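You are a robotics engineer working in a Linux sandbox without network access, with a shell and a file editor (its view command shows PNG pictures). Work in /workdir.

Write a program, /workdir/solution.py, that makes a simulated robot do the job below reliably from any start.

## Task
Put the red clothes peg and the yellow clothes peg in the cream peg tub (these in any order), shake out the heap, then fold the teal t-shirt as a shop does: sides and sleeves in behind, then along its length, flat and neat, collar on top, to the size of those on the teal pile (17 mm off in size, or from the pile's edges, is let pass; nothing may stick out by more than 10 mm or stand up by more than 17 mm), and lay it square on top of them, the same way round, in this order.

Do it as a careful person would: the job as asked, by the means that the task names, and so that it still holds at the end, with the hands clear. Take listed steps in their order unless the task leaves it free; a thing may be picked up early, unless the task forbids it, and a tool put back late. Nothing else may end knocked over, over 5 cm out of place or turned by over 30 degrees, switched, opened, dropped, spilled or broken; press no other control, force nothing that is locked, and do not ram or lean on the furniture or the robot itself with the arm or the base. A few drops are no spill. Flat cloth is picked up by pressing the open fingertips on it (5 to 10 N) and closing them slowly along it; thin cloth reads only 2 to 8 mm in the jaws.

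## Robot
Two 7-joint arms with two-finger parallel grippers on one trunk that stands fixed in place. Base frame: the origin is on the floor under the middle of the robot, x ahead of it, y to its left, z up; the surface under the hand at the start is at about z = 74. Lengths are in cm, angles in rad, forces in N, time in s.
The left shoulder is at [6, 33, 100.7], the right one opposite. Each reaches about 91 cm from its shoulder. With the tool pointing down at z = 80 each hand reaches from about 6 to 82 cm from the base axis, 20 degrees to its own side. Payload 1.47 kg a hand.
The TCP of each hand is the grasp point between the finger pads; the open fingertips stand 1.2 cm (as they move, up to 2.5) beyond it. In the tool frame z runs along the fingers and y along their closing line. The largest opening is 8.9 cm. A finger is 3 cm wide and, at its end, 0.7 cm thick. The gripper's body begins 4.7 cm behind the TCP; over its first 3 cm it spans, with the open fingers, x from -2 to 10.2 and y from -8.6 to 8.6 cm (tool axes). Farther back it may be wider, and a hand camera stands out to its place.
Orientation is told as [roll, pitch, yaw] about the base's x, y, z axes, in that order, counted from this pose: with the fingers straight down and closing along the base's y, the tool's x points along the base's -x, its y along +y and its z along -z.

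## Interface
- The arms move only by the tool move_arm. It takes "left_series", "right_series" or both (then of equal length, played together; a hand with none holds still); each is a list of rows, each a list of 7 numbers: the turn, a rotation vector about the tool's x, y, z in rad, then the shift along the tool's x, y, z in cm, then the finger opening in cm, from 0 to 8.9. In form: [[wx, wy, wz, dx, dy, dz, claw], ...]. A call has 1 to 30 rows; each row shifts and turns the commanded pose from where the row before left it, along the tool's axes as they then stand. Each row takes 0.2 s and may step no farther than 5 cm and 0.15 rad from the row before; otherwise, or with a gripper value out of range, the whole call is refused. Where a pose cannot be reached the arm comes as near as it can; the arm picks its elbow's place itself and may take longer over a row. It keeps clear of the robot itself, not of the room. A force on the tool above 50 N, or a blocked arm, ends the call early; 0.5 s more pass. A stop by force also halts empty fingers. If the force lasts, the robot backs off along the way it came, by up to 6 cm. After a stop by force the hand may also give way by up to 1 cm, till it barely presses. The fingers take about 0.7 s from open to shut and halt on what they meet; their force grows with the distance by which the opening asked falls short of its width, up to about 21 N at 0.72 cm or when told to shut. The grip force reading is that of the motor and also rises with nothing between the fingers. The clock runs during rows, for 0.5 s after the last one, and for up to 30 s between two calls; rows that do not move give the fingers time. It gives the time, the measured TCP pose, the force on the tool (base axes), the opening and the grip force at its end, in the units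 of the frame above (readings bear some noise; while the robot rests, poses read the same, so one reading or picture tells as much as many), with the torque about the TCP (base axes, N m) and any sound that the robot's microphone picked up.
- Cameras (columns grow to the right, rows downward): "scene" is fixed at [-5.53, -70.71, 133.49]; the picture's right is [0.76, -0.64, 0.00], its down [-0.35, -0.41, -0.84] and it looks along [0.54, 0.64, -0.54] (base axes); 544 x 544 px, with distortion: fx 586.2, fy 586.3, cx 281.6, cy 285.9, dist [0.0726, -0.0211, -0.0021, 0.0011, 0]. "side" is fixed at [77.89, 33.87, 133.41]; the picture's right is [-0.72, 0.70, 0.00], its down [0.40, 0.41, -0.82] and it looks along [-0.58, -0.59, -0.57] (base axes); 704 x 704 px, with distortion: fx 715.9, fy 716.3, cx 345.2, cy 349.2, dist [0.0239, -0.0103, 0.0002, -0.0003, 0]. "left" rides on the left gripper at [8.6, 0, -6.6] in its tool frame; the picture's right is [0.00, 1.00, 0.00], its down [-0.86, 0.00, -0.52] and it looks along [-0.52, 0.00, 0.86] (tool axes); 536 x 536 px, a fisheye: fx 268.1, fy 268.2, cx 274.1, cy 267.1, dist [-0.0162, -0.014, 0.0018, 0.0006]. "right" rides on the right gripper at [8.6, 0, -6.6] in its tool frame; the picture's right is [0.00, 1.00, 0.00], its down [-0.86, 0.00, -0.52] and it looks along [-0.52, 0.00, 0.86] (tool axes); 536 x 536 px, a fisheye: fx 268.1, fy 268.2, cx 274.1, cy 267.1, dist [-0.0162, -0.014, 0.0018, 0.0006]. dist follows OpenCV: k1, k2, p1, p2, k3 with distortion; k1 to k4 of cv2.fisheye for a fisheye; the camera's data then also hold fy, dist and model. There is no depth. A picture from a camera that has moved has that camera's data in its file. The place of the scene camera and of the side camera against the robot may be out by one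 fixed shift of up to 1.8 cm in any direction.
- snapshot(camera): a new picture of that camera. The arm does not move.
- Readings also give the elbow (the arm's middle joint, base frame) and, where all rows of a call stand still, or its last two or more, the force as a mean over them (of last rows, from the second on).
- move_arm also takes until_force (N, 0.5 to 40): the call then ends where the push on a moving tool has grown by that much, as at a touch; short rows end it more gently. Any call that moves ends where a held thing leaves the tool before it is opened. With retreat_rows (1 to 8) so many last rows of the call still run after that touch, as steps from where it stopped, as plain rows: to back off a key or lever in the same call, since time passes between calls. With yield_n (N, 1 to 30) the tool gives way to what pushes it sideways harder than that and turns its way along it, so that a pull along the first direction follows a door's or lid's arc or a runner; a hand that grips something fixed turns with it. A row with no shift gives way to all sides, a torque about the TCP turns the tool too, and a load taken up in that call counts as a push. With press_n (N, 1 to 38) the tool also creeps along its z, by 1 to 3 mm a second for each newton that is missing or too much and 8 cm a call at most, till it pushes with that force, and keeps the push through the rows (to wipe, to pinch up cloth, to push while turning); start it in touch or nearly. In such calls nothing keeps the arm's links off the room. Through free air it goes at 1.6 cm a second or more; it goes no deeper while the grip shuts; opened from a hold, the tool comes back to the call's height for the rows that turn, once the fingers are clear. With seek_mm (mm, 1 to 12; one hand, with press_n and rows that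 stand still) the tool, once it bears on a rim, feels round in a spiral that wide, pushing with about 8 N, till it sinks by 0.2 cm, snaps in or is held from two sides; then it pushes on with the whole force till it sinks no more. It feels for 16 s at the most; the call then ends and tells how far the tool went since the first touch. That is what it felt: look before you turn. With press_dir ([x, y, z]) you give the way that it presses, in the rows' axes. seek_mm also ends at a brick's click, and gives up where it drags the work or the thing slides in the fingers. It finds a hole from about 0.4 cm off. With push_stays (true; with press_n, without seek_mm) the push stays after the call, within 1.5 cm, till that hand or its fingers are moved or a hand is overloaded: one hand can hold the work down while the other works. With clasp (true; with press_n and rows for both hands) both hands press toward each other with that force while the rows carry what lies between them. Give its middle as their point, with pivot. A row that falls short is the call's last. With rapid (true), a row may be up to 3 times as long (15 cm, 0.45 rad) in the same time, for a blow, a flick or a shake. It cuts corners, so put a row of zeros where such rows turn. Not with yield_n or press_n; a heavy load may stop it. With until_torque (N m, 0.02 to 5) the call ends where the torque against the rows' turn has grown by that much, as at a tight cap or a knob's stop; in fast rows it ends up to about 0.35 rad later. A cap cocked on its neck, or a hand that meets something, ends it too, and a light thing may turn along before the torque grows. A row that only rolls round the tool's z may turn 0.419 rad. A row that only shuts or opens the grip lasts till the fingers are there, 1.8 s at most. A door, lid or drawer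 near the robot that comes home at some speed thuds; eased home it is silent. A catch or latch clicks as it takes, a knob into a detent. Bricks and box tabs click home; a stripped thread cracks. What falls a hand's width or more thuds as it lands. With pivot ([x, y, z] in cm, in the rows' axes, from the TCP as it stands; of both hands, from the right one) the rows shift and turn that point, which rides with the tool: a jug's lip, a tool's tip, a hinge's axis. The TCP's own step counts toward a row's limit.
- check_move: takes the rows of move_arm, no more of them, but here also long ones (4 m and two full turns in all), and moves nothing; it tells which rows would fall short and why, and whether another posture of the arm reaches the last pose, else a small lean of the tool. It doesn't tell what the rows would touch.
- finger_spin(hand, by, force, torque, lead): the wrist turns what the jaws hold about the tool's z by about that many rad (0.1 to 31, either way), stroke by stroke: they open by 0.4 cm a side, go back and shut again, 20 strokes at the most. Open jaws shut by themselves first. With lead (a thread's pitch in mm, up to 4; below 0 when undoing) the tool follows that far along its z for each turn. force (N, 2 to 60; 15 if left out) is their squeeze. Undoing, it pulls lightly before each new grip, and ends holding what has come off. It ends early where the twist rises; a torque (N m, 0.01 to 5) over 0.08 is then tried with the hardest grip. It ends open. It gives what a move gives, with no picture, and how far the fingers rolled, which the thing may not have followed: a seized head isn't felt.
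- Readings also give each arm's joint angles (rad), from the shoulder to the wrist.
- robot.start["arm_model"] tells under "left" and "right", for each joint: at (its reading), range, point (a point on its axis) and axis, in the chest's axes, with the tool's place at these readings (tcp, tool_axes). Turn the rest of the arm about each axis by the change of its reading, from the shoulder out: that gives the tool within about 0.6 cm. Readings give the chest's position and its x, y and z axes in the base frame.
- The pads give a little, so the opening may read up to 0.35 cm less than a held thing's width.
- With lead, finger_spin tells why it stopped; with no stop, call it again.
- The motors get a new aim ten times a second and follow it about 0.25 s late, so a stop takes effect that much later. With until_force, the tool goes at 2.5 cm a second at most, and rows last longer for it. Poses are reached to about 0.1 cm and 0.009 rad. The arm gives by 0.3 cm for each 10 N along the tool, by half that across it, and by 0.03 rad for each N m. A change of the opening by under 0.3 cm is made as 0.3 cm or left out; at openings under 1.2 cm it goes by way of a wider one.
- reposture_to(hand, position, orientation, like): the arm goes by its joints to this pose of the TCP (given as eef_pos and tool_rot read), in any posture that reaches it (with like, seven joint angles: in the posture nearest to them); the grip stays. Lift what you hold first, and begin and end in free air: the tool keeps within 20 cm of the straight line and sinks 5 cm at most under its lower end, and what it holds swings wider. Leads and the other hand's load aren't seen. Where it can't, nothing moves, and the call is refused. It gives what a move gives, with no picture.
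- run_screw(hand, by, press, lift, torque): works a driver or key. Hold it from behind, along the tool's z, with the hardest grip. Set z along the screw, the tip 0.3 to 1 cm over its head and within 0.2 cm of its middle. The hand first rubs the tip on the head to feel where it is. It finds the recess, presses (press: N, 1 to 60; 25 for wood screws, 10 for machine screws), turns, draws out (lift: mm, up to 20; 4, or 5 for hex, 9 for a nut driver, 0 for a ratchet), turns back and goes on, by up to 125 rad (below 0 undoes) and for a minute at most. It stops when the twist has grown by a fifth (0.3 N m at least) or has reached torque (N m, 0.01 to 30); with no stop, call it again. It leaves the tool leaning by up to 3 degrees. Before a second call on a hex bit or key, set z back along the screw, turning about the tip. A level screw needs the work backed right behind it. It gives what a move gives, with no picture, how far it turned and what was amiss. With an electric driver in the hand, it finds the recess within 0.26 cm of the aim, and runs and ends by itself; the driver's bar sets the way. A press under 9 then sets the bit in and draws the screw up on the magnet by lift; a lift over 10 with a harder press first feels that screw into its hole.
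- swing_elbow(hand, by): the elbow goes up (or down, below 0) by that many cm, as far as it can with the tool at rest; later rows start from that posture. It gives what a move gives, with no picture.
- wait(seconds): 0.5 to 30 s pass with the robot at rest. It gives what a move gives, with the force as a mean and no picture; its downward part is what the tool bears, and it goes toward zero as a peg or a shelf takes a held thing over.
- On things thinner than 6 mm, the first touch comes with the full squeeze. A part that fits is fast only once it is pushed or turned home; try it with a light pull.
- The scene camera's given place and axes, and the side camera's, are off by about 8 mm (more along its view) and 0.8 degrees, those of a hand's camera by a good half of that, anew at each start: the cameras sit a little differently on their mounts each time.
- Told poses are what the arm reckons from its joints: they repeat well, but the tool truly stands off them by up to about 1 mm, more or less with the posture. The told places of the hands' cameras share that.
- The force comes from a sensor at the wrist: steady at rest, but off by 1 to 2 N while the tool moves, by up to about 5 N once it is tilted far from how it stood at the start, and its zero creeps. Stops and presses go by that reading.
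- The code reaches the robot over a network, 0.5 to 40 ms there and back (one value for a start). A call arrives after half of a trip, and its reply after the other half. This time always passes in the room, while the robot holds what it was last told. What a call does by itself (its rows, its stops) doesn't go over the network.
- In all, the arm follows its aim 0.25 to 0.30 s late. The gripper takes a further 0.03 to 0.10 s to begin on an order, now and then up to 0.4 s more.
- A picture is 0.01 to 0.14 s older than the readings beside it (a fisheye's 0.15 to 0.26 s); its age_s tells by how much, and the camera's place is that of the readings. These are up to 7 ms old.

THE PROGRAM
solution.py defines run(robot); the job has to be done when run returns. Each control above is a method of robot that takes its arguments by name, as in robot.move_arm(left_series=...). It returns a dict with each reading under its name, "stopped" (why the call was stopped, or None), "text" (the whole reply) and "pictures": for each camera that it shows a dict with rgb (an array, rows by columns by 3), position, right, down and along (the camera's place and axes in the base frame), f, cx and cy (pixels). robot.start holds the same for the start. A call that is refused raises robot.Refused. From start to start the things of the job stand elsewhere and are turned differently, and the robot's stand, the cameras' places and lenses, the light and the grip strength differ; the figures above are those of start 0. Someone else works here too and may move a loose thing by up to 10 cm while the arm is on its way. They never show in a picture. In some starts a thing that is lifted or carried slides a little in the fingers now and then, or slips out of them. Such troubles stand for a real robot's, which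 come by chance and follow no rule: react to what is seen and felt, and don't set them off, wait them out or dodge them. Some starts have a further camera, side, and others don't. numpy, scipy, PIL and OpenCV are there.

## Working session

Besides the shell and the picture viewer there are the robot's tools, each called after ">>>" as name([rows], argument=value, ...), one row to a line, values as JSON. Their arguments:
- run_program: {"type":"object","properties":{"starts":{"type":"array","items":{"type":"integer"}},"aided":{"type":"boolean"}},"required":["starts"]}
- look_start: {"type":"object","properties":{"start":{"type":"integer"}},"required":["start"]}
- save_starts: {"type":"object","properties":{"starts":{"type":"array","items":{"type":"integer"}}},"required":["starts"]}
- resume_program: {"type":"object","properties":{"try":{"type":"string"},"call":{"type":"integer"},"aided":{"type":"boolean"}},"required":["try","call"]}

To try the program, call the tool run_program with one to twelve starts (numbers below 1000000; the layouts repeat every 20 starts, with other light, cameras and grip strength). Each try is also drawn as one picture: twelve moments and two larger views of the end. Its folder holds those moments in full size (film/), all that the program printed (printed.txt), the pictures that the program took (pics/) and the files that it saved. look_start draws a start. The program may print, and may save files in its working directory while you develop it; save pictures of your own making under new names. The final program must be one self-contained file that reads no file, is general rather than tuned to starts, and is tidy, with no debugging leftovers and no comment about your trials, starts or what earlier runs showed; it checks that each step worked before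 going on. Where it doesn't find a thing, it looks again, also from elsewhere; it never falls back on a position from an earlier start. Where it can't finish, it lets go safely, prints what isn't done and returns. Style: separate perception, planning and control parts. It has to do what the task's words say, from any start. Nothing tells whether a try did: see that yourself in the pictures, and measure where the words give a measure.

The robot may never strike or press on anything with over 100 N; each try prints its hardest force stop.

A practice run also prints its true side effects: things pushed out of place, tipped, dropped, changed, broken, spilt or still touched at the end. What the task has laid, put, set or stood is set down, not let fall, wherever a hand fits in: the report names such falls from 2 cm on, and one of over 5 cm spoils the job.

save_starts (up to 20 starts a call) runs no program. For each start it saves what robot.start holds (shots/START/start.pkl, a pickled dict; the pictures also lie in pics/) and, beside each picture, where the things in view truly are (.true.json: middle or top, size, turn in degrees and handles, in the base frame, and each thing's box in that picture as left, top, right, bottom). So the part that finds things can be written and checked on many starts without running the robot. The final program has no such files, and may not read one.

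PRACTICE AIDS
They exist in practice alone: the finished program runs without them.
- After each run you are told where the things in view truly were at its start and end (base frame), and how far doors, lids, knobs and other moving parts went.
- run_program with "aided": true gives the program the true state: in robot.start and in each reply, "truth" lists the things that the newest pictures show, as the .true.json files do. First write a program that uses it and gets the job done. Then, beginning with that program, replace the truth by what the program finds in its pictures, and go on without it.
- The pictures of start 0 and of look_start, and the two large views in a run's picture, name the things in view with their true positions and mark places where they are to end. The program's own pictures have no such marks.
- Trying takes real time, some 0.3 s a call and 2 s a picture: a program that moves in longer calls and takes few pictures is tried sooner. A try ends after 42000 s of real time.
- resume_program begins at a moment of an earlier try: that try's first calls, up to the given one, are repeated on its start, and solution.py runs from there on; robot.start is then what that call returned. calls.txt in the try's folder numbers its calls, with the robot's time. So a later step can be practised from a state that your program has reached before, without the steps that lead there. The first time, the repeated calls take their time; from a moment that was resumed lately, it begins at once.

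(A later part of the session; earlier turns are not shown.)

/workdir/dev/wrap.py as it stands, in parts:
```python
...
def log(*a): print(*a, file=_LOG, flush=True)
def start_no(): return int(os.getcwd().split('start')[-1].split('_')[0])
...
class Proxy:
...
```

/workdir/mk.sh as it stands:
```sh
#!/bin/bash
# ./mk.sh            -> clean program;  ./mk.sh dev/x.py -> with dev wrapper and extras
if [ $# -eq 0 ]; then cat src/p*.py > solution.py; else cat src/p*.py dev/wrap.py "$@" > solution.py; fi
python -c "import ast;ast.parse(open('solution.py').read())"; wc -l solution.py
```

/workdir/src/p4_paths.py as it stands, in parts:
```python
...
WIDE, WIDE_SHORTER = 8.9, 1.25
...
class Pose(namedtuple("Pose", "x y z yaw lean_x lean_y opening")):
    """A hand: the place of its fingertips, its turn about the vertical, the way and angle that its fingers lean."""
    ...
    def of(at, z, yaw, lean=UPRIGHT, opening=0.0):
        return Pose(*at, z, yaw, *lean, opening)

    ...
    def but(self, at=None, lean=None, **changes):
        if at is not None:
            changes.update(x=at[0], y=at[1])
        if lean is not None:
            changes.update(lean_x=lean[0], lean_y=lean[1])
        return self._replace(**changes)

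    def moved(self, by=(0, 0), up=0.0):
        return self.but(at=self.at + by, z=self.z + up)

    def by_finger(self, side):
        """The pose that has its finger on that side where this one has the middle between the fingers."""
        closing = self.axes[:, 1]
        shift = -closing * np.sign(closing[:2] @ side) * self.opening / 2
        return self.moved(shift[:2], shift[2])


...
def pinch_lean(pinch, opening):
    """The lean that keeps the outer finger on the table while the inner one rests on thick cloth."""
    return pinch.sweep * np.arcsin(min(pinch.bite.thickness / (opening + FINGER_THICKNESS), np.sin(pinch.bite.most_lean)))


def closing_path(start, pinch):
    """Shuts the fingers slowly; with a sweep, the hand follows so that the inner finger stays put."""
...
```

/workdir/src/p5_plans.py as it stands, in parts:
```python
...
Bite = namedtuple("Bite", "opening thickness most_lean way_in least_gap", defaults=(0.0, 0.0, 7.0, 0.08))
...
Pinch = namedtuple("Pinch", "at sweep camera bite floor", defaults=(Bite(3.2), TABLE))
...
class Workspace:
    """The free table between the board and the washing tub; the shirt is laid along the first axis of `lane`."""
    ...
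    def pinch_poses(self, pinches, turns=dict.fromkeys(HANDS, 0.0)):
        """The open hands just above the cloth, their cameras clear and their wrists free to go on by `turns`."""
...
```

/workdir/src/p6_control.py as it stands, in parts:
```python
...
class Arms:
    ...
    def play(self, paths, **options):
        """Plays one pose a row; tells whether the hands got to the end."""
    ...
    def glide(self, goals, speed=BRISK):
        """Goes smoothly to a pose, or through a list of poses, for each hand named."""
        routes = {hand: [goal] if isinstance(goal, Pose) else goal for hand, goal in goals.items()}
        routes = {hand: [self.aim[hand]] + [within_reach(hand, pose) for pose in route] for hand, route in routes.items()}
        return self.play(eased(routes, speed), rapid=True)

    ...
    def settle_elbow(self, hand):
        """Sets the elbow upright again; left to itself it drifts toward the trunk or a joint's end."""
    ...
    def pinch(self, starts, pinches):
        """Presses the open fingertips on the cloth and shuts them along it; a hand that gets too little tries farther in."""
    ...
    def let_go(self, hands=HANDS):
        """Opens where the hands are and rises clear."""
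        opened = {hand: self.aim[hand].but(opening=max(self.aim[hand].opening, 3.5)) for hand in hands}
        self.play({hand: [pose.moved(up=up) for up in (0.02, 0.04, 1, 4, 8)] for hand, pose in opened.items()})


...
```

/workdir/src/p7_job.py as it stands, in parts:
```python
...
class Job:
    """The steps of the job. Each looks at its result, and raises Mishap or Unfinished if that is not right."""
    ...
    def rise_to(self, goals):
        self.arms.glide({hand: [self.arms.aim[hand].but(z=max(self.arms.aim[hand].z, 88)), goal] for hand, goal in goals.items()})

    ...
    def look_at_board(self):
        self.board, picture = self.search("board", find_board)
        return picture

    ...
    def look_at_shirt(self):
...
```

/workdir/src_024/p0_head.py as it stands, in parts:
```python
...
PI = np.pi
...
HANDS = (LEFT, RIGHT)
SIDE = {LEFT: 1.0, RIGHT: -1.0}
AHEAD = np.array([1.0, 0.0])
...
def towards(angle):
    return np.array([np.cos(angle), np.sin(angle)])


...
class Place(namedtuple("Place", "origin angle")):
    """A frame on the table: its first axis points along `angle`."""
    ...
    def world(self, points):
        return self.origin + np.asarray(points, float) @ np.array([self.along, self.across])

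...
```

```bash
cd /workdir; grep -h "^RES\|Error\|END" runs/027_*/log.txt | sed 's/np.float64//g; s/[()]//g' | sort | cut -c1-300
```

```text
END 293
END 295
END 358
RES 28, 5 [-1. -0.] -0.1 [0, 1.3, 7.7, 0.19, 4.56, 0.3, 0.5, 5.0, 0.11, 4.56, 0.6, -1.0, 1.9, 0.05, 4.56, 0.9, -0.9, 1.8, 0.01, 4.56, 1.2, -0.9, 1.9, 0.04, 4.56, 1.8, -1.0, 2.0, 0.04, 4.56, 2.4, -0.4, 3.4, 0.05, 4.56]
RES 28, 5 [-1. -0.] 0 [0, 1.2, 10.8, 0.18, 4.51, 0.3, -2.7, 6.0, 0.19, 4.51, 0.6, -1.9, 6.4, 0.18, 4.51, 0.9, -2.2, 8.9, 0.19, 4.51, 1.2, -3.0, 5.9, 0.16, 4.51, 1.8, -2.7, 4.7, 0.18, 4.49, 2.4, -2.4, 4.7, 0.18, 4.51]
RES 28, 5 [-1. -0.] 0.1 [0, -0.1, 5.0, 0.15, 4.49, 0.3, -1.9, 6.2, 0.16, 4.51, 0.6, -2.6, 4.7, 0.18, 4.51, 0.9, -2.3, 4.0, 0.15, 4.51, 1.2, -2.7, 4.3, 0.17, 4.51, 1.8, -2.9, 5.0, 0.16, 4.51, 2.4, -2.1, 5.7, 0.18, 4.51]
RES 28, 5 [-1. -0.] 0.2 [0, -0.2, 3.8, 0.18, 4.51, 0.3, -2.5, 4.7, 0.23, 4.56, 0.6, -2.5, 4.3, 0.2, 4.56, 0.9, -2.3, 4.2, 0.22, 4.56, 1.2, -1.8, 4.3, 0.21, 4.56, 1.8, -2.2, 4.6, 0.22, 4.56, 2.4, -2.8, 4.7, 0.21, 4.56]
RES 28, 5 [-1. -0.] 0.3 [0, -0.7, 3.7, 0.14, 4.53, 0.3, -2.3, 5.3, 0.19, 4.56, 0.6, -2.6, 4.1, 0.17, 4.56, 0.9, -2.9, 4.0, 0.18, 4.56, 1.2, -2.9, 4.0, 0.18, 4.56, 1.8, -2.8, 3.6, 0.2, 4.56, 2.4, -2.5, 4.9, 0.17, 4.56]
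RES 28, 5 [-1. -0.] 0.55 [0, -1.1, 2.8, 0.12, 4.53, 0.3, -2.5, 4.1, 0.23, 4.53, 0.6, -2.8, 4.0, 0.24, 4.53, 0.9, -3.3, 4.8, 0.22, 4.53, 1.2, -3.3, 4.4, 0.21, 4.53, 1.8, -3.5, 5.3, 0.23, 4.53, 2.4, -3.6, 5.1, 0.22, 4.56]
RES 28, 5 [1. 0.] -0.1 [0, -0.1, 4.1, 0.12, 4.56, 0.3, -0.8, 2.6, 0.06, 4.56, 0.6, -1.1, 2.1, -0.0, 4.56, 0.9, -0.9, 2.0, -0.01, 4.56, 1.2, -1.1, 2.3, 0.01, 4.56, 1.8, -0.8, 1.5, 0.02, 4.56, 2.4, -0.9, 1.8, -0.04, 4.56]
RES 28, 5 [1. 0.] 0 [0, -2.6, 7.0, 0.18, 4.56, 0.3, -3.9, 7.9, 0.2, 4.61, 0.6, -3.8, 8.0, 0.19, 4.61, 0.9, -4.8, 8.2, 0.18, 4.63, 1.2, -3.7, 8.0, 0.19, 4.61, 1.8, -4.1, 7.8, 0.16, 4.61, 2.4, -3.7, 6.9, 0.2, 4.61]
RES 28, 5 [1. 0.] 0.1 [0, -1.7, 8.1, 0.17, 4.56, 0.3, -5.4, 12.6, 0.14, 4.68, 0.6, -5.9, 13.0, 0.16, 4.68, 0.9, -5.8, 12.2, 0.18, 4.68, 1.2, -6.2, 12.1, 0.13, 4.68, 1.8, -5.9, 11.0, 0.17, 4.68, 2.4, -6.2, 10.9, 0.16, 4.68]
RES 28, 5 [1. 0.] 0.2 [0, -2.9, 8.6, 0.15, 4.6, 0.3, -6.2, 14.8, 0.19, 4.68, 0.6, -9.8, 17.5, 0.18, 4.72, 0.9, -7.6, 15.3, 0.17, 4.68, 1.2, -9.1, 15.5, 0.17, 4.72, 1.8, -7.9, 14.8, 0.17, 4.68, 2.4, -8.4, 14.4, 0.18, 4.72]
RES 28, 5 [1. 0.] 0.3 [0, -4.2, 10.0, 0.12, 4.65, 0.3, -6.5, 13.2, 0.18, 4.68, 0.6, -5.1, 9.7, 0.18, 4.65, 0.9, -5.9, 11.8, 0.17, 4.65, 1.2, -6.6, 11.8, 0.17, 4.68, 1.8, -5.9, 10.7, 0.17, 4.65, 2.4, -5.1, 10.5, 0.17, 4.65]
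RES 28, 5 [1. 0.] 0.55 [0, -2.3, 4.4, 0.1, 4.56, 0.3, -2.2, 4.0, 0.09, 4.56, 0.6, -2.1, 3.9, 0.1, 4.56, 0.9, -2.2, 4.4, 0.09, 4.56, 1.2, -2.2, 4.8, 0.1, 4.56, 1.8, -1.8, 4.4, 0.08, 4.56, 2.4, -2.1, 4.8, 0.06, 4.56]
RES 29, 18 [ 0. -1.] -0.1 [0, 0.5, 5.3, 0.14, 4.51, 0.3, 0.1, 3.4, 0.07, 4.51, 0.6, -0.9, 2.0, 0.03, 4.47, 0.9, -0.8, 1.8, -0.0, 4.47, 1.2, -0.8, 1.8, 0.03, 4.47, 1.8, -0.6, 1.9, 0.04, 4.47, 2.4, -0.3, 1.9, 0.02, 4.47]
RES 29, 18 [ 0. -1.] 0 [0, -0.1, 5.7, 0.18, 4.49, 0.3, -3.9, 6.8, 0.14, 4.51, 0.6, -3.7, 6.7, 0.18, 4.51, 0.9, -3.9, 6.3, 0.15, 4.51, 1.2, -4.0, 6.9, 0.16, 4.51, 1.8, -3.8, 7.0, 0.15, 4.51, 2.4, -3.6, 6.3, 0.17, 4.51]
RES 29, 18 [ 0. -1.] 0.1 [0, -0.8, 5.8, 0.18, 4.49, 0.3, -3.9, 6.6, 0.17, 4.56, 0.6, -4.0, 7.1, 0.17, 4.56, 0.9, -4.5, 7.6, 0.17, 4.56, 1.2, -4.6, 7.8, 0.15, 4.61, 1.8, -4.3, 7.2, 0.18, 4.56, 2.4, -4.6, 7.2, 0.16, 4.56]
RES 29, 18 [ 0. -1.] 0.2 [0, -2.2, 8.2, 0.15, 4.51, 0.3, -4.9, 13.7, 0.17, 4.6, 0.6, -8.5, 15.1, 0.13, 4.64, 0.9, -9.3, 16.8, 0.14, 4.68, 1.2, -10.4, 18.1, 0.13, 4.68, 1.8, -9.5, 17.1, 0.13, 4.68, 2.4, -10.1, 18.9, 0.15, 4.68]
RES 29, 18 [ 0. -1.] 0.3 [0, -2.9, 7.2, 0.16, 4.53, 0.3, -7.0, 13.8, 0.16, 4.59, 0.6, -6.0, 13.5, 0.19, 4.56, 0.9, -8.4, 15.4, 0.19, 4.65, 1.2, -8.8, 15.1, 0.21, 4.65, 1.8, -9.1, 15.9, 0.2, 4.65, 2.4, -9.1, 17.2, 0.19, 4.65]
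RES 29, 18 [ 0. -1.] 0.55 [0, -2.3, 4.4, 0.06, 4.47, 0.3, -2.3, 4.5, 0.06, 4.53, 0.6, -2.5, 4.4, 0.04, 4.53, 0.9, -2.8, 4.5, 0.04, 4.53, 1.2, -2.3, 4.6, 0.06, 4.47, 1.8, -1.7, 3.1, 0.04, 4.53, 2.4, -1.4, 2.8, 0.03, 4.47]
RES 62, 17 [ 0. -1.] -0.1 [0, -0.1, 4.2, 0.17, 4.51, 0.3, -1.1, 4.0, 0.17, 4.51, 0.6, -1.6, 4.2, 0.18, 4.51, 0.9, -1.2, 4.2, 0.16, 4.51, 1.2, -1.5, 4.4, 0.15, 4.51, 1.8, -1.1, 4.0, 0.14, 4.51, 2.4, -1.6, 4.2, 0.14, 4.51]
RES 62, 17 [ 0. -1.] 0 [0, 0.7, 2.7, 0.15, 4.51, 0.3, 0.0, 0.3, 0.0, 4.51, 0.6, -0.4, 0.3, -0.01, 4.51, 0.9, 0.0, -0.1, 0.0, 4.51, 1.2, -0.1, 0.3, 0.01, 4.51, 1.8, 0.0, 0.1, -0.01, 4.51, 2.4, 0.0, 0.1, 0.01, 4.51]
RES 62, 17 [ 0. -1.] 0.1 [0, 0.9, 3.0, 0.15, 4.51, 0.3, 0.1, 0.3, -0.02, 4.51, 0.6, 0.1, -0.1, -0.03, 4.51, 0.9, -0.4, 0.1, -0.05, 4.51, 1.2, -0.3, 0.2, -0.01, 4.51, 1.8, 0.0, 0.1, -0.0, 4.51, 2.4, -0.2, 0.1, -0.01, 4.51]
RES 62, 17 [ 0. -1.] 0.2 [0, 0.8, 1.5, 0.06, 4.47, 0.3, 0.0, 0.1, -0.12, 4.47, 0.6, -0.2, 0.4, -0.0, 4.47, 0.9, 0.0, 0.2, -0.02, 4.47, 1.2, 0.2, 0.2, 0.01, 4.47, 1.8, 0.0, 0.2, -0.0, 4.47, 2.4, 0.1, 0.4, 0.05, 4.47]
RES 62, 17 [ 0. -1.] 0.3 [0, 0.0, 3.1, 0.17, 4.56, 0.3, 0.4, 1.4, 0.07, 4.56, 0.6, 0.0, 0.0, 0.02, 4.53, 0.9, 0.2, 0.1, -0.0, 4.53, 1.2, 0.4, 0.0, -0.0, 4.53, 1.8, 0.1, 0.2, -0.02, 4.53, 2.4, 0.2, -0.2, 0.01, 4.53]
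RES 62, 17 [ 0. -1.] 0.55 [0, 0.1, 3.2, 0.2, 4.53, 0.3, -1.3, 3.5, 0.19, 4.56, 0.6, -0.9, 2.3, 0.15, 4.56, 0.9, -1.0, 2.6, 0.13, 4.56, 1.2, -0.6, 2.7, 0.11, 4.56, 1.8, -0.7, 1.2, 0.04, 4.56, 2.4, 0.2, 0.1, 0.06, 4.53]
```

```bash
cd /workdir; for s in 124 140; do grep -B3 -A2 "passed its limit" runs/027_start$s/log.txt | cut -c1-330; echo; done; grep -m1 -B3 "hardest" runs/027_start124/log.txt | cut -c1-300;  grep -m1 -B3 "hardest" runs/027_start140/log.txt | cut -c1-300
```

```text
#25 t=76.7 rt=4 n=9 - L[62.6, 15.6, 79.0] F[0.0, 0.0, 0.1] g4.53 e[26, 28, 122] until_force=4 stopped in row 3 (left hand): the force on the tool changed by as much as was asked; the c 
RES (62, 17) [ 0. -1.] 0.3 [(0, np.float64(0.0), np.float64(3.1), np.float64(0.17), 4.56), (0.3, np.float64(0.4), np.float64(1.4), np.float64(0.07), 4.56), (0.6, np.float64(0.0), np.float64(0.0), np.float64(0.02), 4.53), (0.9, np.float64(0.2), np.float64(0.1), np.float64(-0.0), 4.53), (1.2, np.float64(0.4), np.float64(0.0), np.f
#26 t=83.7 rt=3 n=5 - L[62.5, 13.2, 86.8] F[0.2, -0.3, -0.3] g4.53 e[23, 28, 124]  
#27 t=85.1 rt=3 n=4 - L[61.8, 16.1, 81.2] F[0.5, 0.1, -0.2] g4.53 e[26, 31, 123] stopped in row 4 (left hand): the force on the tool passed its limit at 514 N (the reading stops so far: 1, the hardest at 514 N
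#28 t=86.2 rt=3 n=14 - L[61.7, 16.1, 80.9] F[0.2, 0.0, 0.3] g4.53 e[26, 32, 123] until_force=4 stopped in row 3 (left hand): the force on the tool changed by as much as was asked; the c stops so far: 1, the hardest at 514 N
RES (62, 17) [ 0. -1.] 0.55 [(0, np.float64(0.1), np.float64(3.2), np.float64(0.2), 4.53), (0.3, np.float64(-1.3), np.float64(3.5), np.float64(0.19), 4.56), (0.6, np.float64(-0.9), np.float64(2.3), np.float64(0.15), 4.56), (0.9, np.float64(-1.0), np.float64(2.6), np.float64(0.13), 4.56), (1.2, np.float64(-0.6), np.float64(2.7), 

RES (29, 18) [ 0. -1.] 0.2 [(0, np.float64(-2.2), np.float64(8.2), np.float64(0.15), 4.51), (0.3, np.float64(-4.9), np.float64(13.7), np.float64(0.17), 4.6), (0.6, np.float64(-8.5), np.float64(15.1), np.float64(0.13), 4.64), (0.9, np.float64(-9.3), np.float64(16.8), np.float64(0.14), 4.68), (1.2, np.float64(-10.4), np.float64(18
#22 t=72.8 rt=4 n=5 - L[28.9, 13.9, 84.6] F[-0.3, -0.1, -0.1] g4.47 e[-1, 38, 129]  
#23 t=74.4 rt=5 n=5 - L[44.9, 20.2, 111.9] F[-0.4, -0.3, 0.1] g8.88 e[5, 34, 130] R[45.0, -24.0, 111.9] F[0.1, -0.1, -0.3] g8.88 e[4, -33, 130]  
#24 t=76.1 rt=5 n=6 - L[61.9, 19.2, 83.1] F[-0.2, 0.3, 3.0] g4.47 e[24, 26, 123] stopped in row 6 (left hand): the force on the tool passed its limit at 197 N (the reading stops so far: 1, the hardest at 197 N
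#25 t=77.2 rt=4 n=21 - L[62.0, 19.2, 83.1] F[-0.2, 0.1, 2.1] g4.47 e[24, 26, 123] until_force=4 stopped in row 3 (left hand): the force on the tool changed by as much as was asked; the c stops so far: 1, the hardest at 197 N
RES (62, 17) [ 0. -1.] -0.1 [(0, np.float64(-0.1), np.float64(4.2), np.float64(0.17), 4.51), (0.3, np.float64(-1.1), np.float64(4.0), np.float64(0.17), 4.51), (0.6, np.float64(-1.6), np.float64(4.2), np.float64(0.18), 4.51), (0.9, np.float64(-1.2), np.float64(4.2), np.float64(0.16), 4.51), (1.2, np.float64(-1.5), np.float64(4.4)

#25 t=76.7 rt=4 n=9 - L[62.6, 15.6, 79.0] F[0.0, 0.0, 0.1] g4.53 e[26, 28, 122] until_force=4 stopped in row 3 (left hand): the force on the tool changed by as much as was asked; the c 
RES (62, 17) [ 0. -1.] 0.3 [(0, np.float64(0.0), np.float64(3.1), np.float64(0.17), 4.56), (0.3, np.float64(0.4), np.float64(1.4), np.float64(0.07), 4.56), (0.6, np.float64(0.0), np.float64(0.0), np.float64(0.02), 4.53), (0.9, np.float64(0.2), np.float64(0.1), np.float64(-0.0), 4.53), (1.2, np.float
#26 t=83.7 rt=3 n=5 - L[62.5, 13.2, 86.8] F[0.2, -0.3, -0.3] g4.53 e[23, 28, 124]  
#27 t=85.1 rt=3 n=4 - L[61.8, 16.1, 81.2] F[0.5, 0.1, -0.2] g4.53 e[26, 31, 123] stopped in row 4 (left hand): the force on the tool passed its limit at 514 N (the reading stops so far: 1, the hardest at 514 N
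RES (29, 18) [ 0. -1.] 0.2 [(0, np.float64(-2.2), np.float64(8.2), np.float64(0.15), 4.51), (0.3, np.float64(-4.9), np.float64(13.7), np.float64(0.17), 4.6), (0.6, np.float64(-8.5), np.float64(15.1), np.float64(0.13), 4.64), (0.9, np.float64(-9.3), np.float64(16.8), np.float64(0.14), 4.68), (1.2, np
#22 t=72.8 rt=4 n=5 - L[28.9, 13.9, 84.6] F[-0.3, -0.1, -0.1] g4.47 e[-1, 38, 129]  
#23 t=74.4 rt=5 n=5 - L[44.9, 20.2, 111.9] F[-0.4, -0.3, 0.1] g8.88 e[5, 34, 130] R[45.0, -24.0, 111.9] F[0.1, -0.1, -0.3] g8.88 e[4, -33, 130]  
#24 t=76.1 rt=5 n=6 - L[61.9, 19.2, 83.1] F[-0.2, 0.3, 3.0] g4.47 e[24, 26, 123] stopped in row 6 (left hand): the force on the tool passed its limit at 197 N (the reading stops so far: 1, the hardest at 197 N
```

```bash
cd /workdir; cat > dev/x3.py <<'EOF'

Proxy.close_ups = False
Proxy.outside = lambda s, t: None
def ext(w): return np.sqrt(5.5**2 - (3.55 - (8.9 - w) / 2)**2) - 3.0
def cpath(start, pinch, settle, rows, comp, follow=1.0):
    inner, creep = start.by_finger(-pinch.sweep), 0.01 * towards(start.yaw)
    path = []
    for row, opening in enumerate([start.opening] * settle + list(np.linspace(start.opening, 1.4, rows + 1)[1:]) + [0.0] * 2):
        lean = start.lean + pinch_lean(pinch, opening) - pinch_lean(pinch, start.opening)
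        pose = inner.but(lean=lean, opening=max(opening, 0.4)).by_finger(pinch.sweep)
        path.append(pose.moved(creep * row, comp * (ext(max(opening, 1.4)) - ext(start.opening))).but(opening=opening))
    return path
def main(p):
    job = Job(p); arms = job.arms
    job.board = Place(np.array([45., -60.]), 0.); job.workspace = Workspace(job.board, np.empty((0, 2)))
    def home():
        job.rise_to({hand: Pose.of((40, -2 + SIDE[hand] * 13), 100, PI, opening=WIDE) for hand in HANDS})
        for hand in HANDS: arms.settle_elbow(hand)
    B = Bite(4.7, .45, .115)
    V = {'old': (B, 0, 2, 3, 0, 6), 'high': (B, .4, 2, 3, 0, 6), 'set5': (B, 0, 5, 3, 0, 6), 'set5comp': (B, 0, 5, 3, 1, 6), 'slow': (B, 0, 5, 7, 0, 6), 'slowcomp': (B, 0, 5, 7, 1, 6),
         'slowcomp4': (B, 0, 5, 7, 1, 4), 'side': (Bite(3.0), 0, 2, 3, 0, 6), 'hem': (Bite(3.4), 0, 2, 3, 0, 6)}
    limit = (20, 30, 40)[start_no() // 20 % 3]
    for name in list(V) * 2:
        bite, up, settle, rows, comp, press = V[name]; home()
        pinches = {h: Pinch(np.array([30, -2 + SIDE[h] * 7]), AHEAD, np.array([0, SIDE[h]]), bite) for h in HANDS}
        starts = job.workspace.pinch_poses(pinches)
        arms.glide({h: [pose.moved((-2, 0), 14), pose.moved(up=3), pose.moved(up=up)] for h, pose in starts.items()})
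        paths = {h: cpath(arms.aim[h], pinches[h], settle, rows, comp) for h in HANDS}; t0 = arms.reading['time']
        try: arms.play(paths, press_n=press, until_force=limit)
        except p.Refused as e: log('REFUSED', e); arms.play(paths, press_n=press)
        r = arms.reading
        log('RES', name, limit, 'STOP ' + r['stopped'][11:90] if r['stopped'] else 'ok', round(r['time'] - t0, 1), [(r[h + '_eef_pos'][2], r[h + '_ft_force'][2], r[h + '_finger_gap']) for h in HANDS], 'OOR' if 'out of reach' in r['text'] else '')
        arms.let_go()
BUDGET = 560
EOF
./mk.sh dev/x3.py
```

```text
1502 solution.py
```

>>> run_program(starts=[120,100,80,124,104,84], aided=true)

```text
start 120: the program ran to its end; ended at 180 s after 80 calls; force stops 0; side effects: none; picture: runs/028_start120/film.png
truly, at the start (base frame, cm): red clothes peg middle [39.1, -31.4, 75.6], turned -86.0 degrees; peg tub top [50.6, -34.5, 75.2], turned -90.0 degrees; yellow clothes peg middle [39.1, -36.9, 75.6], turned -86.0 degrees; teal t-shirt middle [44.9, 0.3, 77.0], its own corners (two of the hem, then the upper outer ends) [[37.8, -0.5, 74.2], [43.3, 0.1, 74.1], [48.5, -9.9, 74.1], [38.9, 7.8, 74.1]], the middle of its top edge [53.5, -2.4, 74.4], 20% lying open; folded teal t-shirt middle [43.1, -52.6, 77.9], turned -89.0 degrees; cream peg tub middle [50.6, -34.5, 76.8], turned -90.0 degrees; plywood shirt board middle [43.6, -45.9, 74.4], turned -90.0 degrees; folded teal t-shirt middle [44.1, -52.2, 75.8], turned -92.0 degrees
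truly, at the end (base frame, cm): red clothes peg middle [39.1, -31.4, 75.6], turned -86.0 degrees; peg tub top [50.6, -34.5, 75.2], turned -90.0 degrees; yellow clothes peg middle [39.1, -36.9, 75.6], turned -86.0 degrees; teal t-shirt middle [44.9, 0.3, 77.0], its own corners (two of the hem, then the upper outer ends) [[37.8, -0.5, 74.2], [43.3, 0.1, 74.1], [48.5, -9.9, 74.1], [38.9, 7.8, 74.1]], the middle of its top edge [53.5, -2.4, 74.4], 20% lying open; cream peg tub middle [50.6, -34.5, 76.8], turned -90.0 degrees; plywood shirt board middle [43.6, -45.9, 74.4], turned -90.0 degrees

start 100: the program ran to its end; ended at 193 s after 82 calls; force stops 2, the hardest at 73 N; side effects: none; picture: runs/028_start100/film.png
truly, at the start (base frame, cm): red clothes peg middle [39.1, -31.4, 75.6], turned -86.0 degrees; peg tub top [50.6, -34.5, 75.2], turned -90.0 degrees; yellow clothes peg middle [39.1, -36.9, 75.6], turned -86.0 degrees; teal t-shirt middle [44.9, 0.3, 77.0], its own corners (two of the hem, then the upper outer ends) [[37.8, -0.5, 74.2], [43.3, 0.1, 74.1], [48.5, -9.9, 74.1], [38.9, 7.8, 74.1]], the middle of its top edge [53.5, -2.4, 74.4], 20% lying open; folded teal t-shirt middle [43.0, -52.6, 77.9], turned -89.0 degrees; cream peg tub middle [50.6, -34.5, 76.8], turned -90.0 degrees; plywood shirt board middle [43.6, -45.9, 74.4], turned -90.0 degrees; folded teal t-shirt middle [44.1, -52.2, 75.8], turned -92.0 degrees; pink washing tub middle [70.4, 34.8, 77.5], turned 13.0 degrees
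truly, at the end (base frame, cm): red clothes peg middle [39.1, -31.4, 75.6], turned -86.0 degrees; peg tub top [50.6, -34.5, 75.2], turned -90.0 degrees; yellow clothes peg middle [39.1, -36.9, 75.6], turned -86.0 degrees; teal t-shirt middle [44.9, 0.3, 77.0], its own corners (two of the hem, then the upper outer ends) [[37.8, -0.5, 74.2], [43.3, 0.1, 74.1], [48.5, -9.9, 74.1], [38.9, 7.8, 74.1]], the middle of its top edge [53.5, -2.4, 74.4], 20% lying open; cream peg tub middle [50.6, -34.5, 76.8], turned -90.0 degrees; plywood shirt board middle [43.6, -45.9, 74.4], turned -90.0 degrees

start 80: the program ran to its end; ended at 195 s after 81 calls; force stops 1, the hardest at 50 N; side effects: none; picture: runs/028_start80/film.png
truly, at the start (base frame, cm): red clothes peg middle [39.1, -31.4, 75.6], turned -86.0 degrees; peg tub top [50.6, -34.5, 75.2], turned -90.0 degrees; yellow clothes peg middle [39.1, -36.9, 75.6], turned -86.0 degrees; teal t-shirt middle [44.9, 0.3, 77.0], its own corners (two of the hem, then the upper outer ends) [[37.8, -0.5, 74.2], [43.3, 0.1, 74.1], [48.5, -9.9, 74.1], [38.9, 7.8, 74.1]], the middle of its top edge [53.5, -2.4, 74.4], 20% lying open; folded teal t-shirt middle [43.1, -52.6, 77.9], turned -89.0 degrees; folded teal t-shirt middle [44.1, -52.2, 75.8], turned -92.0 degrees; plywood shirt board middle [43.6, -45.9, 74.4], turned -90.0 degrees; cream peg tub middle [50.6, -34.5, 76.8], turned -90.0 degrees; pink washing tub middle [70.4, 34.8, 77.5], turned 13.0 degrees
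truly, at the end (base frame, cm): red clothes peg middle [39.1, -31.4, 75.6], turned -86.0 degrees; peg tub top [50.6, -34.5, 75.2], turned -90.0 degrees; yellow clothes peg middle [39.1, -36.9, 75.6], turned -86.0 degrees; teal t-shirt middle [44.9, 0.3, 77.0], its own corners (two of the hem, then the upper outer ends) [[37.8, -0.5, 74.2], [43.3, 0.1, 74.1], [48.5, -9.9, 74.1], [38.9, 7.8, 74.1]], the middle of its top edge [53.5, -2.4, 74.4], 20% lying open; cream peg tub middle [50.6, -34.5, 76.8], turned -90.0 degrees; plywood shirt board middle [43.6, -45.9, 74.4], turned -90.0 degrees

start 124: the program ran to its end; ended at 172 s after 79 calls; force stops 0; side effects: none; picture: runs/028_start124/film.png
truly, at the start (base frame, cm): red clothes peg middle [38.2, -33.6, 75.6], turned -88.0 degrees; peg tub top [49.6, -37.1, 75.2], turned -92.0 degrees; yellow clothes peg middle [38.0, -39.1, 75.6], turned -88.0 degrees; teal t-shirt middle [44.9, 0.3, 77.0], its own corners (two of the hem, then the upper outer ends) [[37.8, -0.5, 74.2], [43.3, 0.1, 74.1], [48.5, -9.9, 74.1], [38.9, 7.8, 74.1]], the middle of its top edge [53.5, -2.4, 74.4], 20% lying open; folded teal t-shirt middle [41.3, -54.9, 77.9], turned -91.0 degrees; folded teal t-shirt middle [42.3, -54.8, 75.8], turned -94.0 degrees; plywood shirt board middle [42.1, -48.3, 74.4], turned -92.0 degrees; cream peg tub middle [49.6, -37.1, 76.8], turned -92.0 degrees
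truly, at the end (base frame, cm): red clothes peg middle [38.2, -33.6, 75.6], turned -88.0 degrees; peg tub top [49.6, -37.1, 75.2], turned -92.0 degrees; yellow clothes peg middle [38.0, -39.1, 75.6], turned -88.0 degrees; teal t-shirt middle [44.9, 0.3, 77.0], its own corners (two of the hem, then the upper outer ends) [[37.8, -0.5, 74.2], [43.3, 0.1, 74.1], [48.5, -9.9, 74.1], [38.9, 7.8, 74.1]], the middle of its top edge [53.5, -2.4, 74.4], 20% lying open; cream peg tub middle [49.6, -37.1, 76.8], turned -92.0 degrees; plywood shirt board middle [42.1, -48.3, 74.4], turned -92.0 degrees

start 104: the program ran to its end; ended at 194 s after 81 calls; force stops 1, the hardest at 58 N; side effects: none; picture: runs/028_start104/film.png
truly, at the start (base frame, cm): red clothes peg middle [38.2, -33.7, 75.6], turned -88.0 degrees; peg tub top [49.6, -37.1, 75.2], turned -92.0 degrees; yellow clothes peg middle [38.0, -39.1, 75.6], turned -88.0 degrees; teal t-shirt middle [44.9, 0.3, 77.0], its own corners (two of the hem, then the upper outer ends) [[37.8, -0.5, 74.2], [43.3, 0.1, 74.1], [48.5, -9.9, 74.1], [38.9, 7.8, 74.1]], the middle of its top edge [53.5, -2.4, 74.4], 20% lying open; folded teal t-shirt middle [41.3, -55.0, 77.9], turned -91.0 degrees; folded teal t-shirt middle [42.3, -54.8, 75.8], turned -94.0 degrees; plywood shirt board middle [42.1, -48.3, 74.4], turned -92.0 degrees; cream peg tub middle [49.6, -37.1, 76.8], turned -92.0 degrees
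truly, at the end (base frame, cm): red clothes peg middle [38.2, -33.7, 75.6], turned -88.0 degrees; peg tub top [49.6, -37.1, 75.2], turned -92.0 degrees; yellow clothes peg middle [38.0, -39.1, 75.6], turned -88.0 degrees; teal t-shirt middle [44.9, 0.3, 77.0], its own corners (two of the hem, then the upper outer ends) [[37.8, -0.5, 74.2], [43.3, 0.1, 74.1], [48.5, -9.9, 74.1], [38.9, 7.8, 74.1]], the middle of its top edge [53.5, -2.4, 74.4], 20% lying open; cream peg tub middle [49.6, -37.1, 76.8], turned -92.0 degrees; plywood shirt board middle [42.1, -48.3, 74.4], turned -92.0 degrees

start 84: the program ran to its end; ended at 194 s after 79 calls; force stops 0; side effects: none; picture: runs/028_start84/film.png
truly, at the start (base frame, cm): red clothes peg middle [38.2, -33.6, 75.6], turned -88.0 degrees; peg tub top [49.6, -37.1, 75.2], turned -92.0 degrees; yellow clothes peg middle [38.0, -39.1, 75.6], turned -88.0 degrees; teal t-shirt middle [44.9, 0.3, 77.0], its own corners (two of the hem, then the upper outer ends) [[37.8, -0.5, 74.2], [43.3, 0.1, 74.1], [48.5, -9.9, 74.1], [38.9, 7.8, 74.1]], the middle of its top edge [53.5, -2.4, 74.4], 20% lying open; folded teal t-shirt middle [41.3, -54.9, 77.9], turned -91.0 degrees; folded teal t-shirt middle [42.3, -54.8, 75.8], turned -94.0 degrees; plywood shirt board middle [42.1, -48.3, 74.4], turned -92.0 degrees; cream peg tub middle [49.6, -37.1, 76.8], turned -92.0 degrees
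truly, at the end (base frame, cm): red clothes peg middle [38.2, -33.6, 75.6], turned -88.0 degrees; peg tub top [49.6, -37.1, 75.2], turned -92.0 degrees; yellow clothes peg middle [38.0, -39.1, 75.6], turned -88.0 degrees; teal t-shirt middle [44.9, 0.3, 77.0], its own corners (two of the hem, then the upper outer ends) [[37.8, -0.5, 74.2], [43.3, 0.1, 74.1], [48.5, -9.9, 74.1], [38.9, 7.8, 74.1]], the middle of its top edge [53.5, -2.4, 74.4], 20% lying open; cream peg tub middle [49.6, -37.1, 76.8], turned -92.0 degrees; plywood shirt board middle [42.1, -48.3, 74.4], turned -92.0 degrees
```

```bash
cd /workdir; grep -h "^RES\|Error\|END\|REFUSED" runs/028_*/log.txt | sed 's/np.float64//g; s/[()]//g; s/the force on the tool//' | sort | cut -c1-170
```

```text
END 408
END 430
END 464
END 464
END 465
END 469
RES hem 20 ok 1.9 [76.46, 1.6, 0.0, 76.45, 0.8, 0.0] 
RES hem 20 ok 1.9 [76.48, 2.4, 0.0, 76.44, 4.5, 0.0] 
RES hem 20 ok 2.0 [76.45, 5.5, 0.0, 76.48, 2.1, 0.0] 
RES hem 20 ok 2.0 [76.45, 6.2, 0.0, 76.48, 2.7, 0.0] 
RES hem 30 ok 1.9 [76.4, 5.1, 0.0, 76.43, 8.0, 0.0] 
RES hem 30 ok 1.9 [76.41, 4.9, 0.0, 76.43, 1.9, 0.0] 
RES hem 30 ok 2.0 [76.46, 2.9, 0.0, 76.41, 5.3, 0.0] 
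RES hem 30 ok 2.0 [76.48, 2.6, 0.0, 76.39, 3.1, 0.0] 
RES hem 40 ok 1.9 [76.45, 5.0, 0.0, 76.43, 7.7, 0.0] 
RES hem 40 ok 2.0 [76.41, 5.0, 0.0, 76.44, 4.3, 0.0] 
RES hem 40 ok 2.0 [76.43, 2.8, 0.0, 76.43, 5.4, 0.0] 
RES hem 40 ok 2.0 [76.45, 3.2, 0.0, 76.42, 1.1, 0.0] 
RES high 20 STOP row 4 left hand:  changed by as much as was asked; the c 1.3 [76.66, -0.1, 2.43, 76.7, 0.9, 2.52] 
RES high 20 STOP row 4 right hand:  changed by as much as was asked; the  1.3 [76.74, 0.1, 2.49, 76.69, 0.3, 2.52] 
RES high 20 STOP row 5 left hand:  changed by as much as was asked; the c 1.4 [76.69, 0.2, 1.44, 76.76, 0.1, 1.39] 
RES high 20 ok 2.2 [76.73, 0.3, 0.0, 76.72, 0.1, 0.0] 
RES high 30 STOP row 4 left hand:  changed by as much as was asked; the c 1.3 [76.69, 0.6, 2.47, 76.91, 0.3, 2.52] 
RES high 30 STOP row 5 left hand:  changed by as much as was asked; the c 1.4 [76.65, 0.3, 1.39, 76.79, 0.0, 1.44] 
RES high 30 ok 2.0 [76.7, 0.0, 0.0, 76.77, -0.3, 0.0] 
RES high 30 ok 2.0 [76.71, -0.1, 0.0, 76.84, -0.6, 0.0] 
RES high 40 ok 2.0 [76.68, -0.3, 0.0, 76.77, -0.3, 0.0] 
RES high 40 ok 2.0 [76.71, 0.1, 0.0, 76.78, 0.1, 0.0] 
RES high 40 ok 2.0 [76.74, 0.0, 0.0, 76.83, 0.1, 0.0] 
RES high 40 ok 2.0 [76.8, -0.2, 0.0, 76.76, -0.1, 0.0] 
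RES old 20 STOP row 4 left hand:  changed by as much as was asked; the c 1.1 [76.65, 4.5, 2.49, 76.7, 3.4, 2.49] 
RES old 20 STOP row 4 left hand:  changed by as much as was asked; the c 1.1 [76.65, 7.2, 2.47, 76.64, 4.9, 2.52] 
RES old 20 STOP row 4 left hand:  changed by as much as was asked; the c 1.2 [76.67, 8.6, 2.57, 76.64, 4.9, 2.47] 
RES old 20 STOP row 4 right hand:  changed by as much as was asked; the  1.1 [76.65, 4.8, 2.52, 76.68, 2.9, 2.49] 
RES old 30 STOP row 4 right hand:  changed by as much as was asked; the  1.2 [76.62, 3.3, 2.47, 76.55, 2.7, 2.51] 
RES old 30 STOP row 4 right hand:  changed by as much as was asked; the  1.2 [76.64, 2.7, 2.45, 76.63, 15.6, 2.71] 
RES old 30 STOP row 4 right hand:  changed by as much as was asked; the  1.3 [76.59, 5.5, 2.51, 76.63, 4.0, 2.51] 
RES old 30 STOP row 4 right hand:  changed by as much as was asked; the  1.3 [76.66, 8.0, 2.52, 76.6, 4.9, 2.47] 
RES old 40 STOP row 4 left hand:  changed by as much as was asked; the c 1.3 [76.61, 2.1, 2.53, 76.59, 2.9, 2.53] 
RES old 40 STOP row 4 right hand:  changed by as much as was asked; the  1.3 [76.65, 1.3, 2.44, 76.61, 3.3, 2.44] 
RES old 40 STOP row 4 right hand:  passed its limit at 73 N the reading 1.4 [76.62, 3.3, 2.52, 76.65, 0.5, 3.0] 
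RES old 40 STOP row 5 left hand:  changed by as much as was asked; the c 1.3 [76.62, -0.3, 1.34, 76.64, 0.6, 1.44] 
RES set5 20 STOP row 4 right hand:  changed by as much as was asked; the  1.2 [76.54, 2.8, 4.71, 76.57, 4.5, 4.68] 
RES set5 20 STOP row 4 right hand:  changed by as much as was asked; the  1.2 [76.56, 3.2, 4.77, 76.54, 8.3, 4.8] 
RES set5 20 STOP row 4 right hand:  changed by as much as was asked; the  1.3 [76.55, 3.1, 4.73, 76.52, 5.7, 4.73] 
RES set5 20 STOP row 7 right hand:  changed by as much as was asked; the  1.8 [76.65, 2.3, 2.52, 76.64, 2.8, 2.47] 
RES set5 30 STOP row 7 left hand:  changed by as much as was asked; the c 2.0 [76.64, -0.4, 2.47, 76.67, -0.3, 2.47] 
RES set5 30 STOP row 7 right hand:  changed by as much as was asked; the  1.8 [76.63, 0.1, 2.47, 76.65, 2.0, 2.47] 
RES set5 30 ok 2.6 [76.7, -0.2, 0.0, 76.78, 0.2, 0.0] 
RES set5 30 ok 2.6 [76.75, 0.0, 0.0, 76.69, 0.4, 0.0] 
RES set5 40 ok 2.5 [76.68, 0.1, 0.0, 76.67, 0.0, 0.0] 
RES set5 40 ok 2.6 [76.63, -0.3, 0.0, 76.88, -0.3, 0.0] 
RES set5 40 ok 2.6 [76.69, 0.1, 0.0, 76.72, 0.1, 0.0] 
RES set5 40 ok 2.6 [76.75, 0.1, 0.0, 76.74, 0.0, 0.0] 
RES set5comp 20 STOP row 3 right hand:  changed by as much as was asked; the  1.0 [76.56, 3.1, 4.77, 76.58, 5.9, 4.77] 
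RES set5comp 20 STOP row 4 right hand:  changed by as much as was asked; the  1.3 [76.56, 2.6, 4.71, 76.54, 5.4, 4.71] 
RES set5comp 20 STOP row 7 right hand:  changed by as much as was asked; the  1.9 [76.66, 2.4, 2.52, 76.65, 1.4, 2.52] 
RES set5comp 20 ok 2.6 [76.88, 0.3, 0.0, 76.81, -0.2, 0.0] 
RES set5comp 30 STOP row 7 left hand:  changed by as much as was asked; the c 1.8 [76.68, 5.9, 2.52, 76.59, 1.9, 2.47] 
RES set5comp 30 ok 2.6 [76.67, 0.3, 0.0, 76.89, -0.2, 0.0] 
RES set5comp 30 ok 2.6 [76.81, -0.1, 0.0, 76.8, 0.1, 0.0] 
RES set5comp 30 ok 2.6 [76.82, 0.1, 0.0, 77.0, -0.2, 0.0] 
RES set5comp 40 ok 2.6 [76.66, -0.1, 0.0, 76.78, 0.1, 0.0] 
RES set5comp 40 ok 2.6 [76.79, -0.2, 0.0, 76.98, -0.2, 0.0] 
RES set5comp 40 ok 2.6 [76.92, 0.0, 0.0, 76.87, 0.1, 0.0] 
RES set5comp 40 ok 2.7 [76.93, 0.1, 0.0, 76.79, -0.4, 0.0] 
RES side 20 STOP row 4 right hand:  changed by as much as was asked; the  1.3 [76.53, 0.3, 1.92, 76.56, 1.0, 1.89] 
RES side 20 STOP row 4 right hand:  changed by as much as was asked; the  1.3 [76.58, 0.2, 1.92, 76.54, 1.5, 1.87] 
RES side 20 STOP row 5 right hand:  changed by as much as was asked; the  1.3 [76.55, 1.5, 1.29, 76.58, 0.6, 1.05] 
RES side 20 STOP row 6 right hand:  changed by as much as was asked; the  1.5 [76.54, 0.0, 0.0, 76.49, 0.2, 0.31] 
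RES side 30 STOP row 4 right hand:  changed by as much as was asked; the  1.3 [76.49, -0.3, 1.94, 76.51, 0.2, 1.94] 
RES side 30 STOP row 4 right hand:  changed by as much as was asked; the  1.3 [76.58, 0.1, 1.8, 76.5, 0.1, 1.8] 
RES side 30 STOP row 7 left hand:  passed its limit at 50 N the readings 1.8 [76.49, 0.2, 0.0, 76.43, 0.1, 0.0] 
RES side 30 ok 2.2 [76.4, 3.9, 0.0, 76.43, 3.5, 0.0] 
RES side 40 STOP row 6 right hand:  passed its limit at 58 N the reading 1.6 [76.5, -0.2, 0.0, 76.48, -0.1, 0.45] 
RES side 40 STOP row 6 right hand:  passed its limit at 71 N the reading 1.6 [76.47, 0.1, 0.0, 76.5, 0.0, 0.0] 
RES side 40 ok 1.9 [76.45, 0.7, 0.0, 76.44, 4.1, 0.0] 
RES side 40 ok 2.0 [76.43, 1.7, 0.0, 76.43, 0.5, 0.0] 
RES slow 20 STOP row 4 right hand:  changed by as much as was asked; the  1.2 [76.55, 6.2, 4.71, 76.54, 8.8, 4.77] 
RES slow 20 STOP row 7 left hand:  changed by as much as was asked; the c 1.8 [76.63, 1.5, 3.79, 76.63, 0.8, 3.79] 
RES slow 20 STOP row 7 right hand:  changed by as much as was asked; the  1.9 [76.64, 0.8, 3.69, 76.66, 3.2, 3.84] 
RES slow 20 STOP row 7 right hand:  changed by as much as was asked; the  2.0 [76.65, 0.1, 3.72, 76.62, 1.0, 3.72] 
RES slow 30 STOP row 7 right hand:  changed by as much as was asked; the  2.0 [76.6, 0.0, 3.8, 76.61, 4.6, 3.8] 
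RES slow 30 STOP row 8 right hand:  changed by as much as was asked; the  2.1 [76.67, 1.4, 3.29, 76.61, 3.7, 3.31] 
RES slow 30 STOP row 9 right hand:  changed by as much as was asked; the  2.2 [76.68, 3.8, 2.81, 76.62, 3.5, 2.76] 
RES slow 30 STOP row 9 right hand:  changed by as much as was asked; the  2.3 [76.67, 1.2, 2.81, 76.64, 2.0, 2.77] 
RES slow 40 STOP row 8 right hand:  changed by as much as was asked; the  2.1 [76.64, 2.3, 3.23, 76.62, 10.4, 3.33] 
RES slow 40 STOP row 9 right hand:  changed by as much as was asked; the  2.2 [76.66, 1.2, 2.88, 76.67, 2.5, 2.85] 
RES slow 40 ok 3.3 [76.48, 2.8, 0.0, 76.45, 4.0, 0.0] 
RES slow 40 ok 3.4 [76.52, 0.0, 0.0, 76.47, 0.5, 0.0] 
RES slowcomp 20 STOP row 3 left hand:  changed by as much as was asked; the c 1.1 [76.54, 7.1, 4.77, 76.56, 5.3, 4.77] 
RES slowcomp 20 STOP row 7 right hand:  changed by as much as was asked; the  1.9 [76.66, 0.2, 3.75, 76.66, 1.0, 3.72] 
RES slowcomp 20 STOP row 7 right hand:  changed by as much as was asked; the  1.9 [76.69, 0.1, 3.77, 76.63, 0.2, 3.77] 
RES slowcomp 20 STOP row 8 right hand:  changed by as much as was asked; the  2.2 [76.67, 1.0, 3.24, 76.66, 1.4, 3.24] 
RES slowcomp 30 STOP row 7 right hand:  changed by as much as was asked; the  1.9 [76.59, 1.7, 3.72, 76.59, 11.1, 3.88] 
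RES slowcomp 30 STOP row 8 right hand:  changed by as much as was asked; the  2.0 [76.62, 0.8, 3.27, 76.62, 6.2, 3.27] 
RES slowcomp 30 ok 3.4 [76.51, 0.0, 0.0, 76.67, -0.1, 0.0] 
RES slowcomp 30 ok 3.4 [76.58, -0.1, 0.0, 76.59, 0.1, 0.0] 
RES slowcomp 40 STOP row 13 right hand:  changed by as much as was asked; the 3.0 [76.63, -0.5, 0.0, 76.56, -0.4, 0.0] 
RES slowcomp 40 STOP row 9 right hand:  changed by as much as was asked; the  2.3 [76.68, 0.1, 2.76, 76.61, 1.4, 2.76] 
RES slowcomp 40 STOP row 9 right hand:  changed by as much as was asked; the  2.3 [76.7, 0.3, 2.81, 76.65, 1.7, 2.76] 
RES slowcomp 40 ok 3.4 [76.47, 0.1, 0.0, 76.75, 0.0, 0.0] 
RES slowcomp4 20 STOP row 11 right hand:  changed by as much as was asked; the 2.5 [76.74, 0.3, 1.85, 76.69, 0.2, 1.8] 
RES slowcomp4 20 STOP row 8 right hand:  changed by as much as was asked; the  2.1 [76.67, 1.0, 3.24, 76.67, 3.2, 3.33] 
RES slowcomp4 20 STOP row 8 right hand:  changed by as much as was asked; the  2.1 [76.7, 1.4, 3.29, 76.65, 0.3, 3.29] 
RES slowcomp4 20 STOP row 9 right hand:  changed by as much as was asked; the  2.1 [76.74, 0.0, 2.85, 76.7, 0.1, 2.76] 
RES slowcomp4 30 ok 3.3 [76.56, 0.0, 0.0, 76.52, -0.3, 0.0] 
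RES slowcomp4 30 ok 3.4 [76.48, 0.0, 0.0, 76.59, -0.3, 0.0] 
RES slowcomp4 30 ok 3.4 [76.63, 0.1, 0.0, 76.62, 0.0, 0.0] 
RES slowcomp4 30 ok 3.5 [76.55, 0.0, 0.0, 76.6, 0.3, 0.0] 
RES slowcomp4 40 ok 3.3 [76.51, -0.3, 0.0, 76.53, -0.2, 0.0] 
RES slowcomp4 40 ok 3.4 [76.55, 0.1, 0.0, 76.82, -0.1, 0.0] 
RES slowcomp4 40 ok 3.4 [76.64, -0.1, 0.0, 76.65, -0.4, 0.0] 
RES slowcomp4 40 ok 3.4 [76.69, 0.0, 0.0, 76.72, -0.1, 0.0] 
```

```bash
cd /workdir
cat > dev/x4.py <<'EOF'

Proxy.close_ups = False
Proxy.outside = lambda s, t: None
def main(p):
    job = Job(p); arms = job.arms; job.look_at_board(); job.look_at_shirt(); lane = job.workspace.lane; log('lane', lane)
    def home():
        job.rise_to({hand: Pose.of((45, -2 + SIDE[hand] * 13), 100, PI, opening=WIDE) for hand in HANDS})
        for hand in HANDS: arms.settle_elbow(hand)
    P = Bite(4.4, 1.1, .55, -2.0)
    V = {'pk': (P, 0), 'pk+.3': (P, .3), 'pk+.6': (P, .6), 'sh+.25': (Bite(4.5, .3, .06), .25), 'sh+.45': (Bite(4.5, .3, .06), .45)}
    limit = (30, 40, None)[start_no() // 20 % 3]
    for name in list(V) * 4:
        bite, up = V[name]; home()
        if name[0] == 'p': pinches = {h: Pinch(lane.world([63, SIDE[h] * 6.7]), -SIDE[h] * lane.across, lane.along, bite) for h in HANDS}
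        else: pinches = {h: Pinch(lane.world([29.5, SIDE[h] * 7]), lane.along, SIDE[h] * lane.across, bite) for h in HANDS}
        starts = job.workspace.pinch_poses(pinches)
        arms.glide({h: [pose.moved(-2 * pinches[h].sweep, 14), pose.moved(up=3), pose.moved(up=up)] for h, pose in starts.items()})
        arms.play({h: closing_path(arms.aim[h], pinches[h]) for h in HANDS}, press_n=6, **({'until_force': limit} if limit else {}))
        r = arms.reading
        log('RES', name, limit, 'STOP ' + r['stopped'][11:90] if r['stopped'] else 'ok', [(r[h + '_eef_pos'][2], r[h + '_ft_force'][2], r[h + '_finger_gap']) for h in HANDS], 'OOR' if 'out of reach' in r['text'] else '')
        arms.play({h: [arms.aim[h].but(opening=3).moved(up=u) for u in (1, 4, 8, 12)] for h in HANDS})
BUDGET = 560
EOF
./mk.sh dev/x4.py; python dev/mock.py 120 | tail -3; grep -c RES /tmp/mock_start120/log.txt
```

```text
1490 solution.py
20
```

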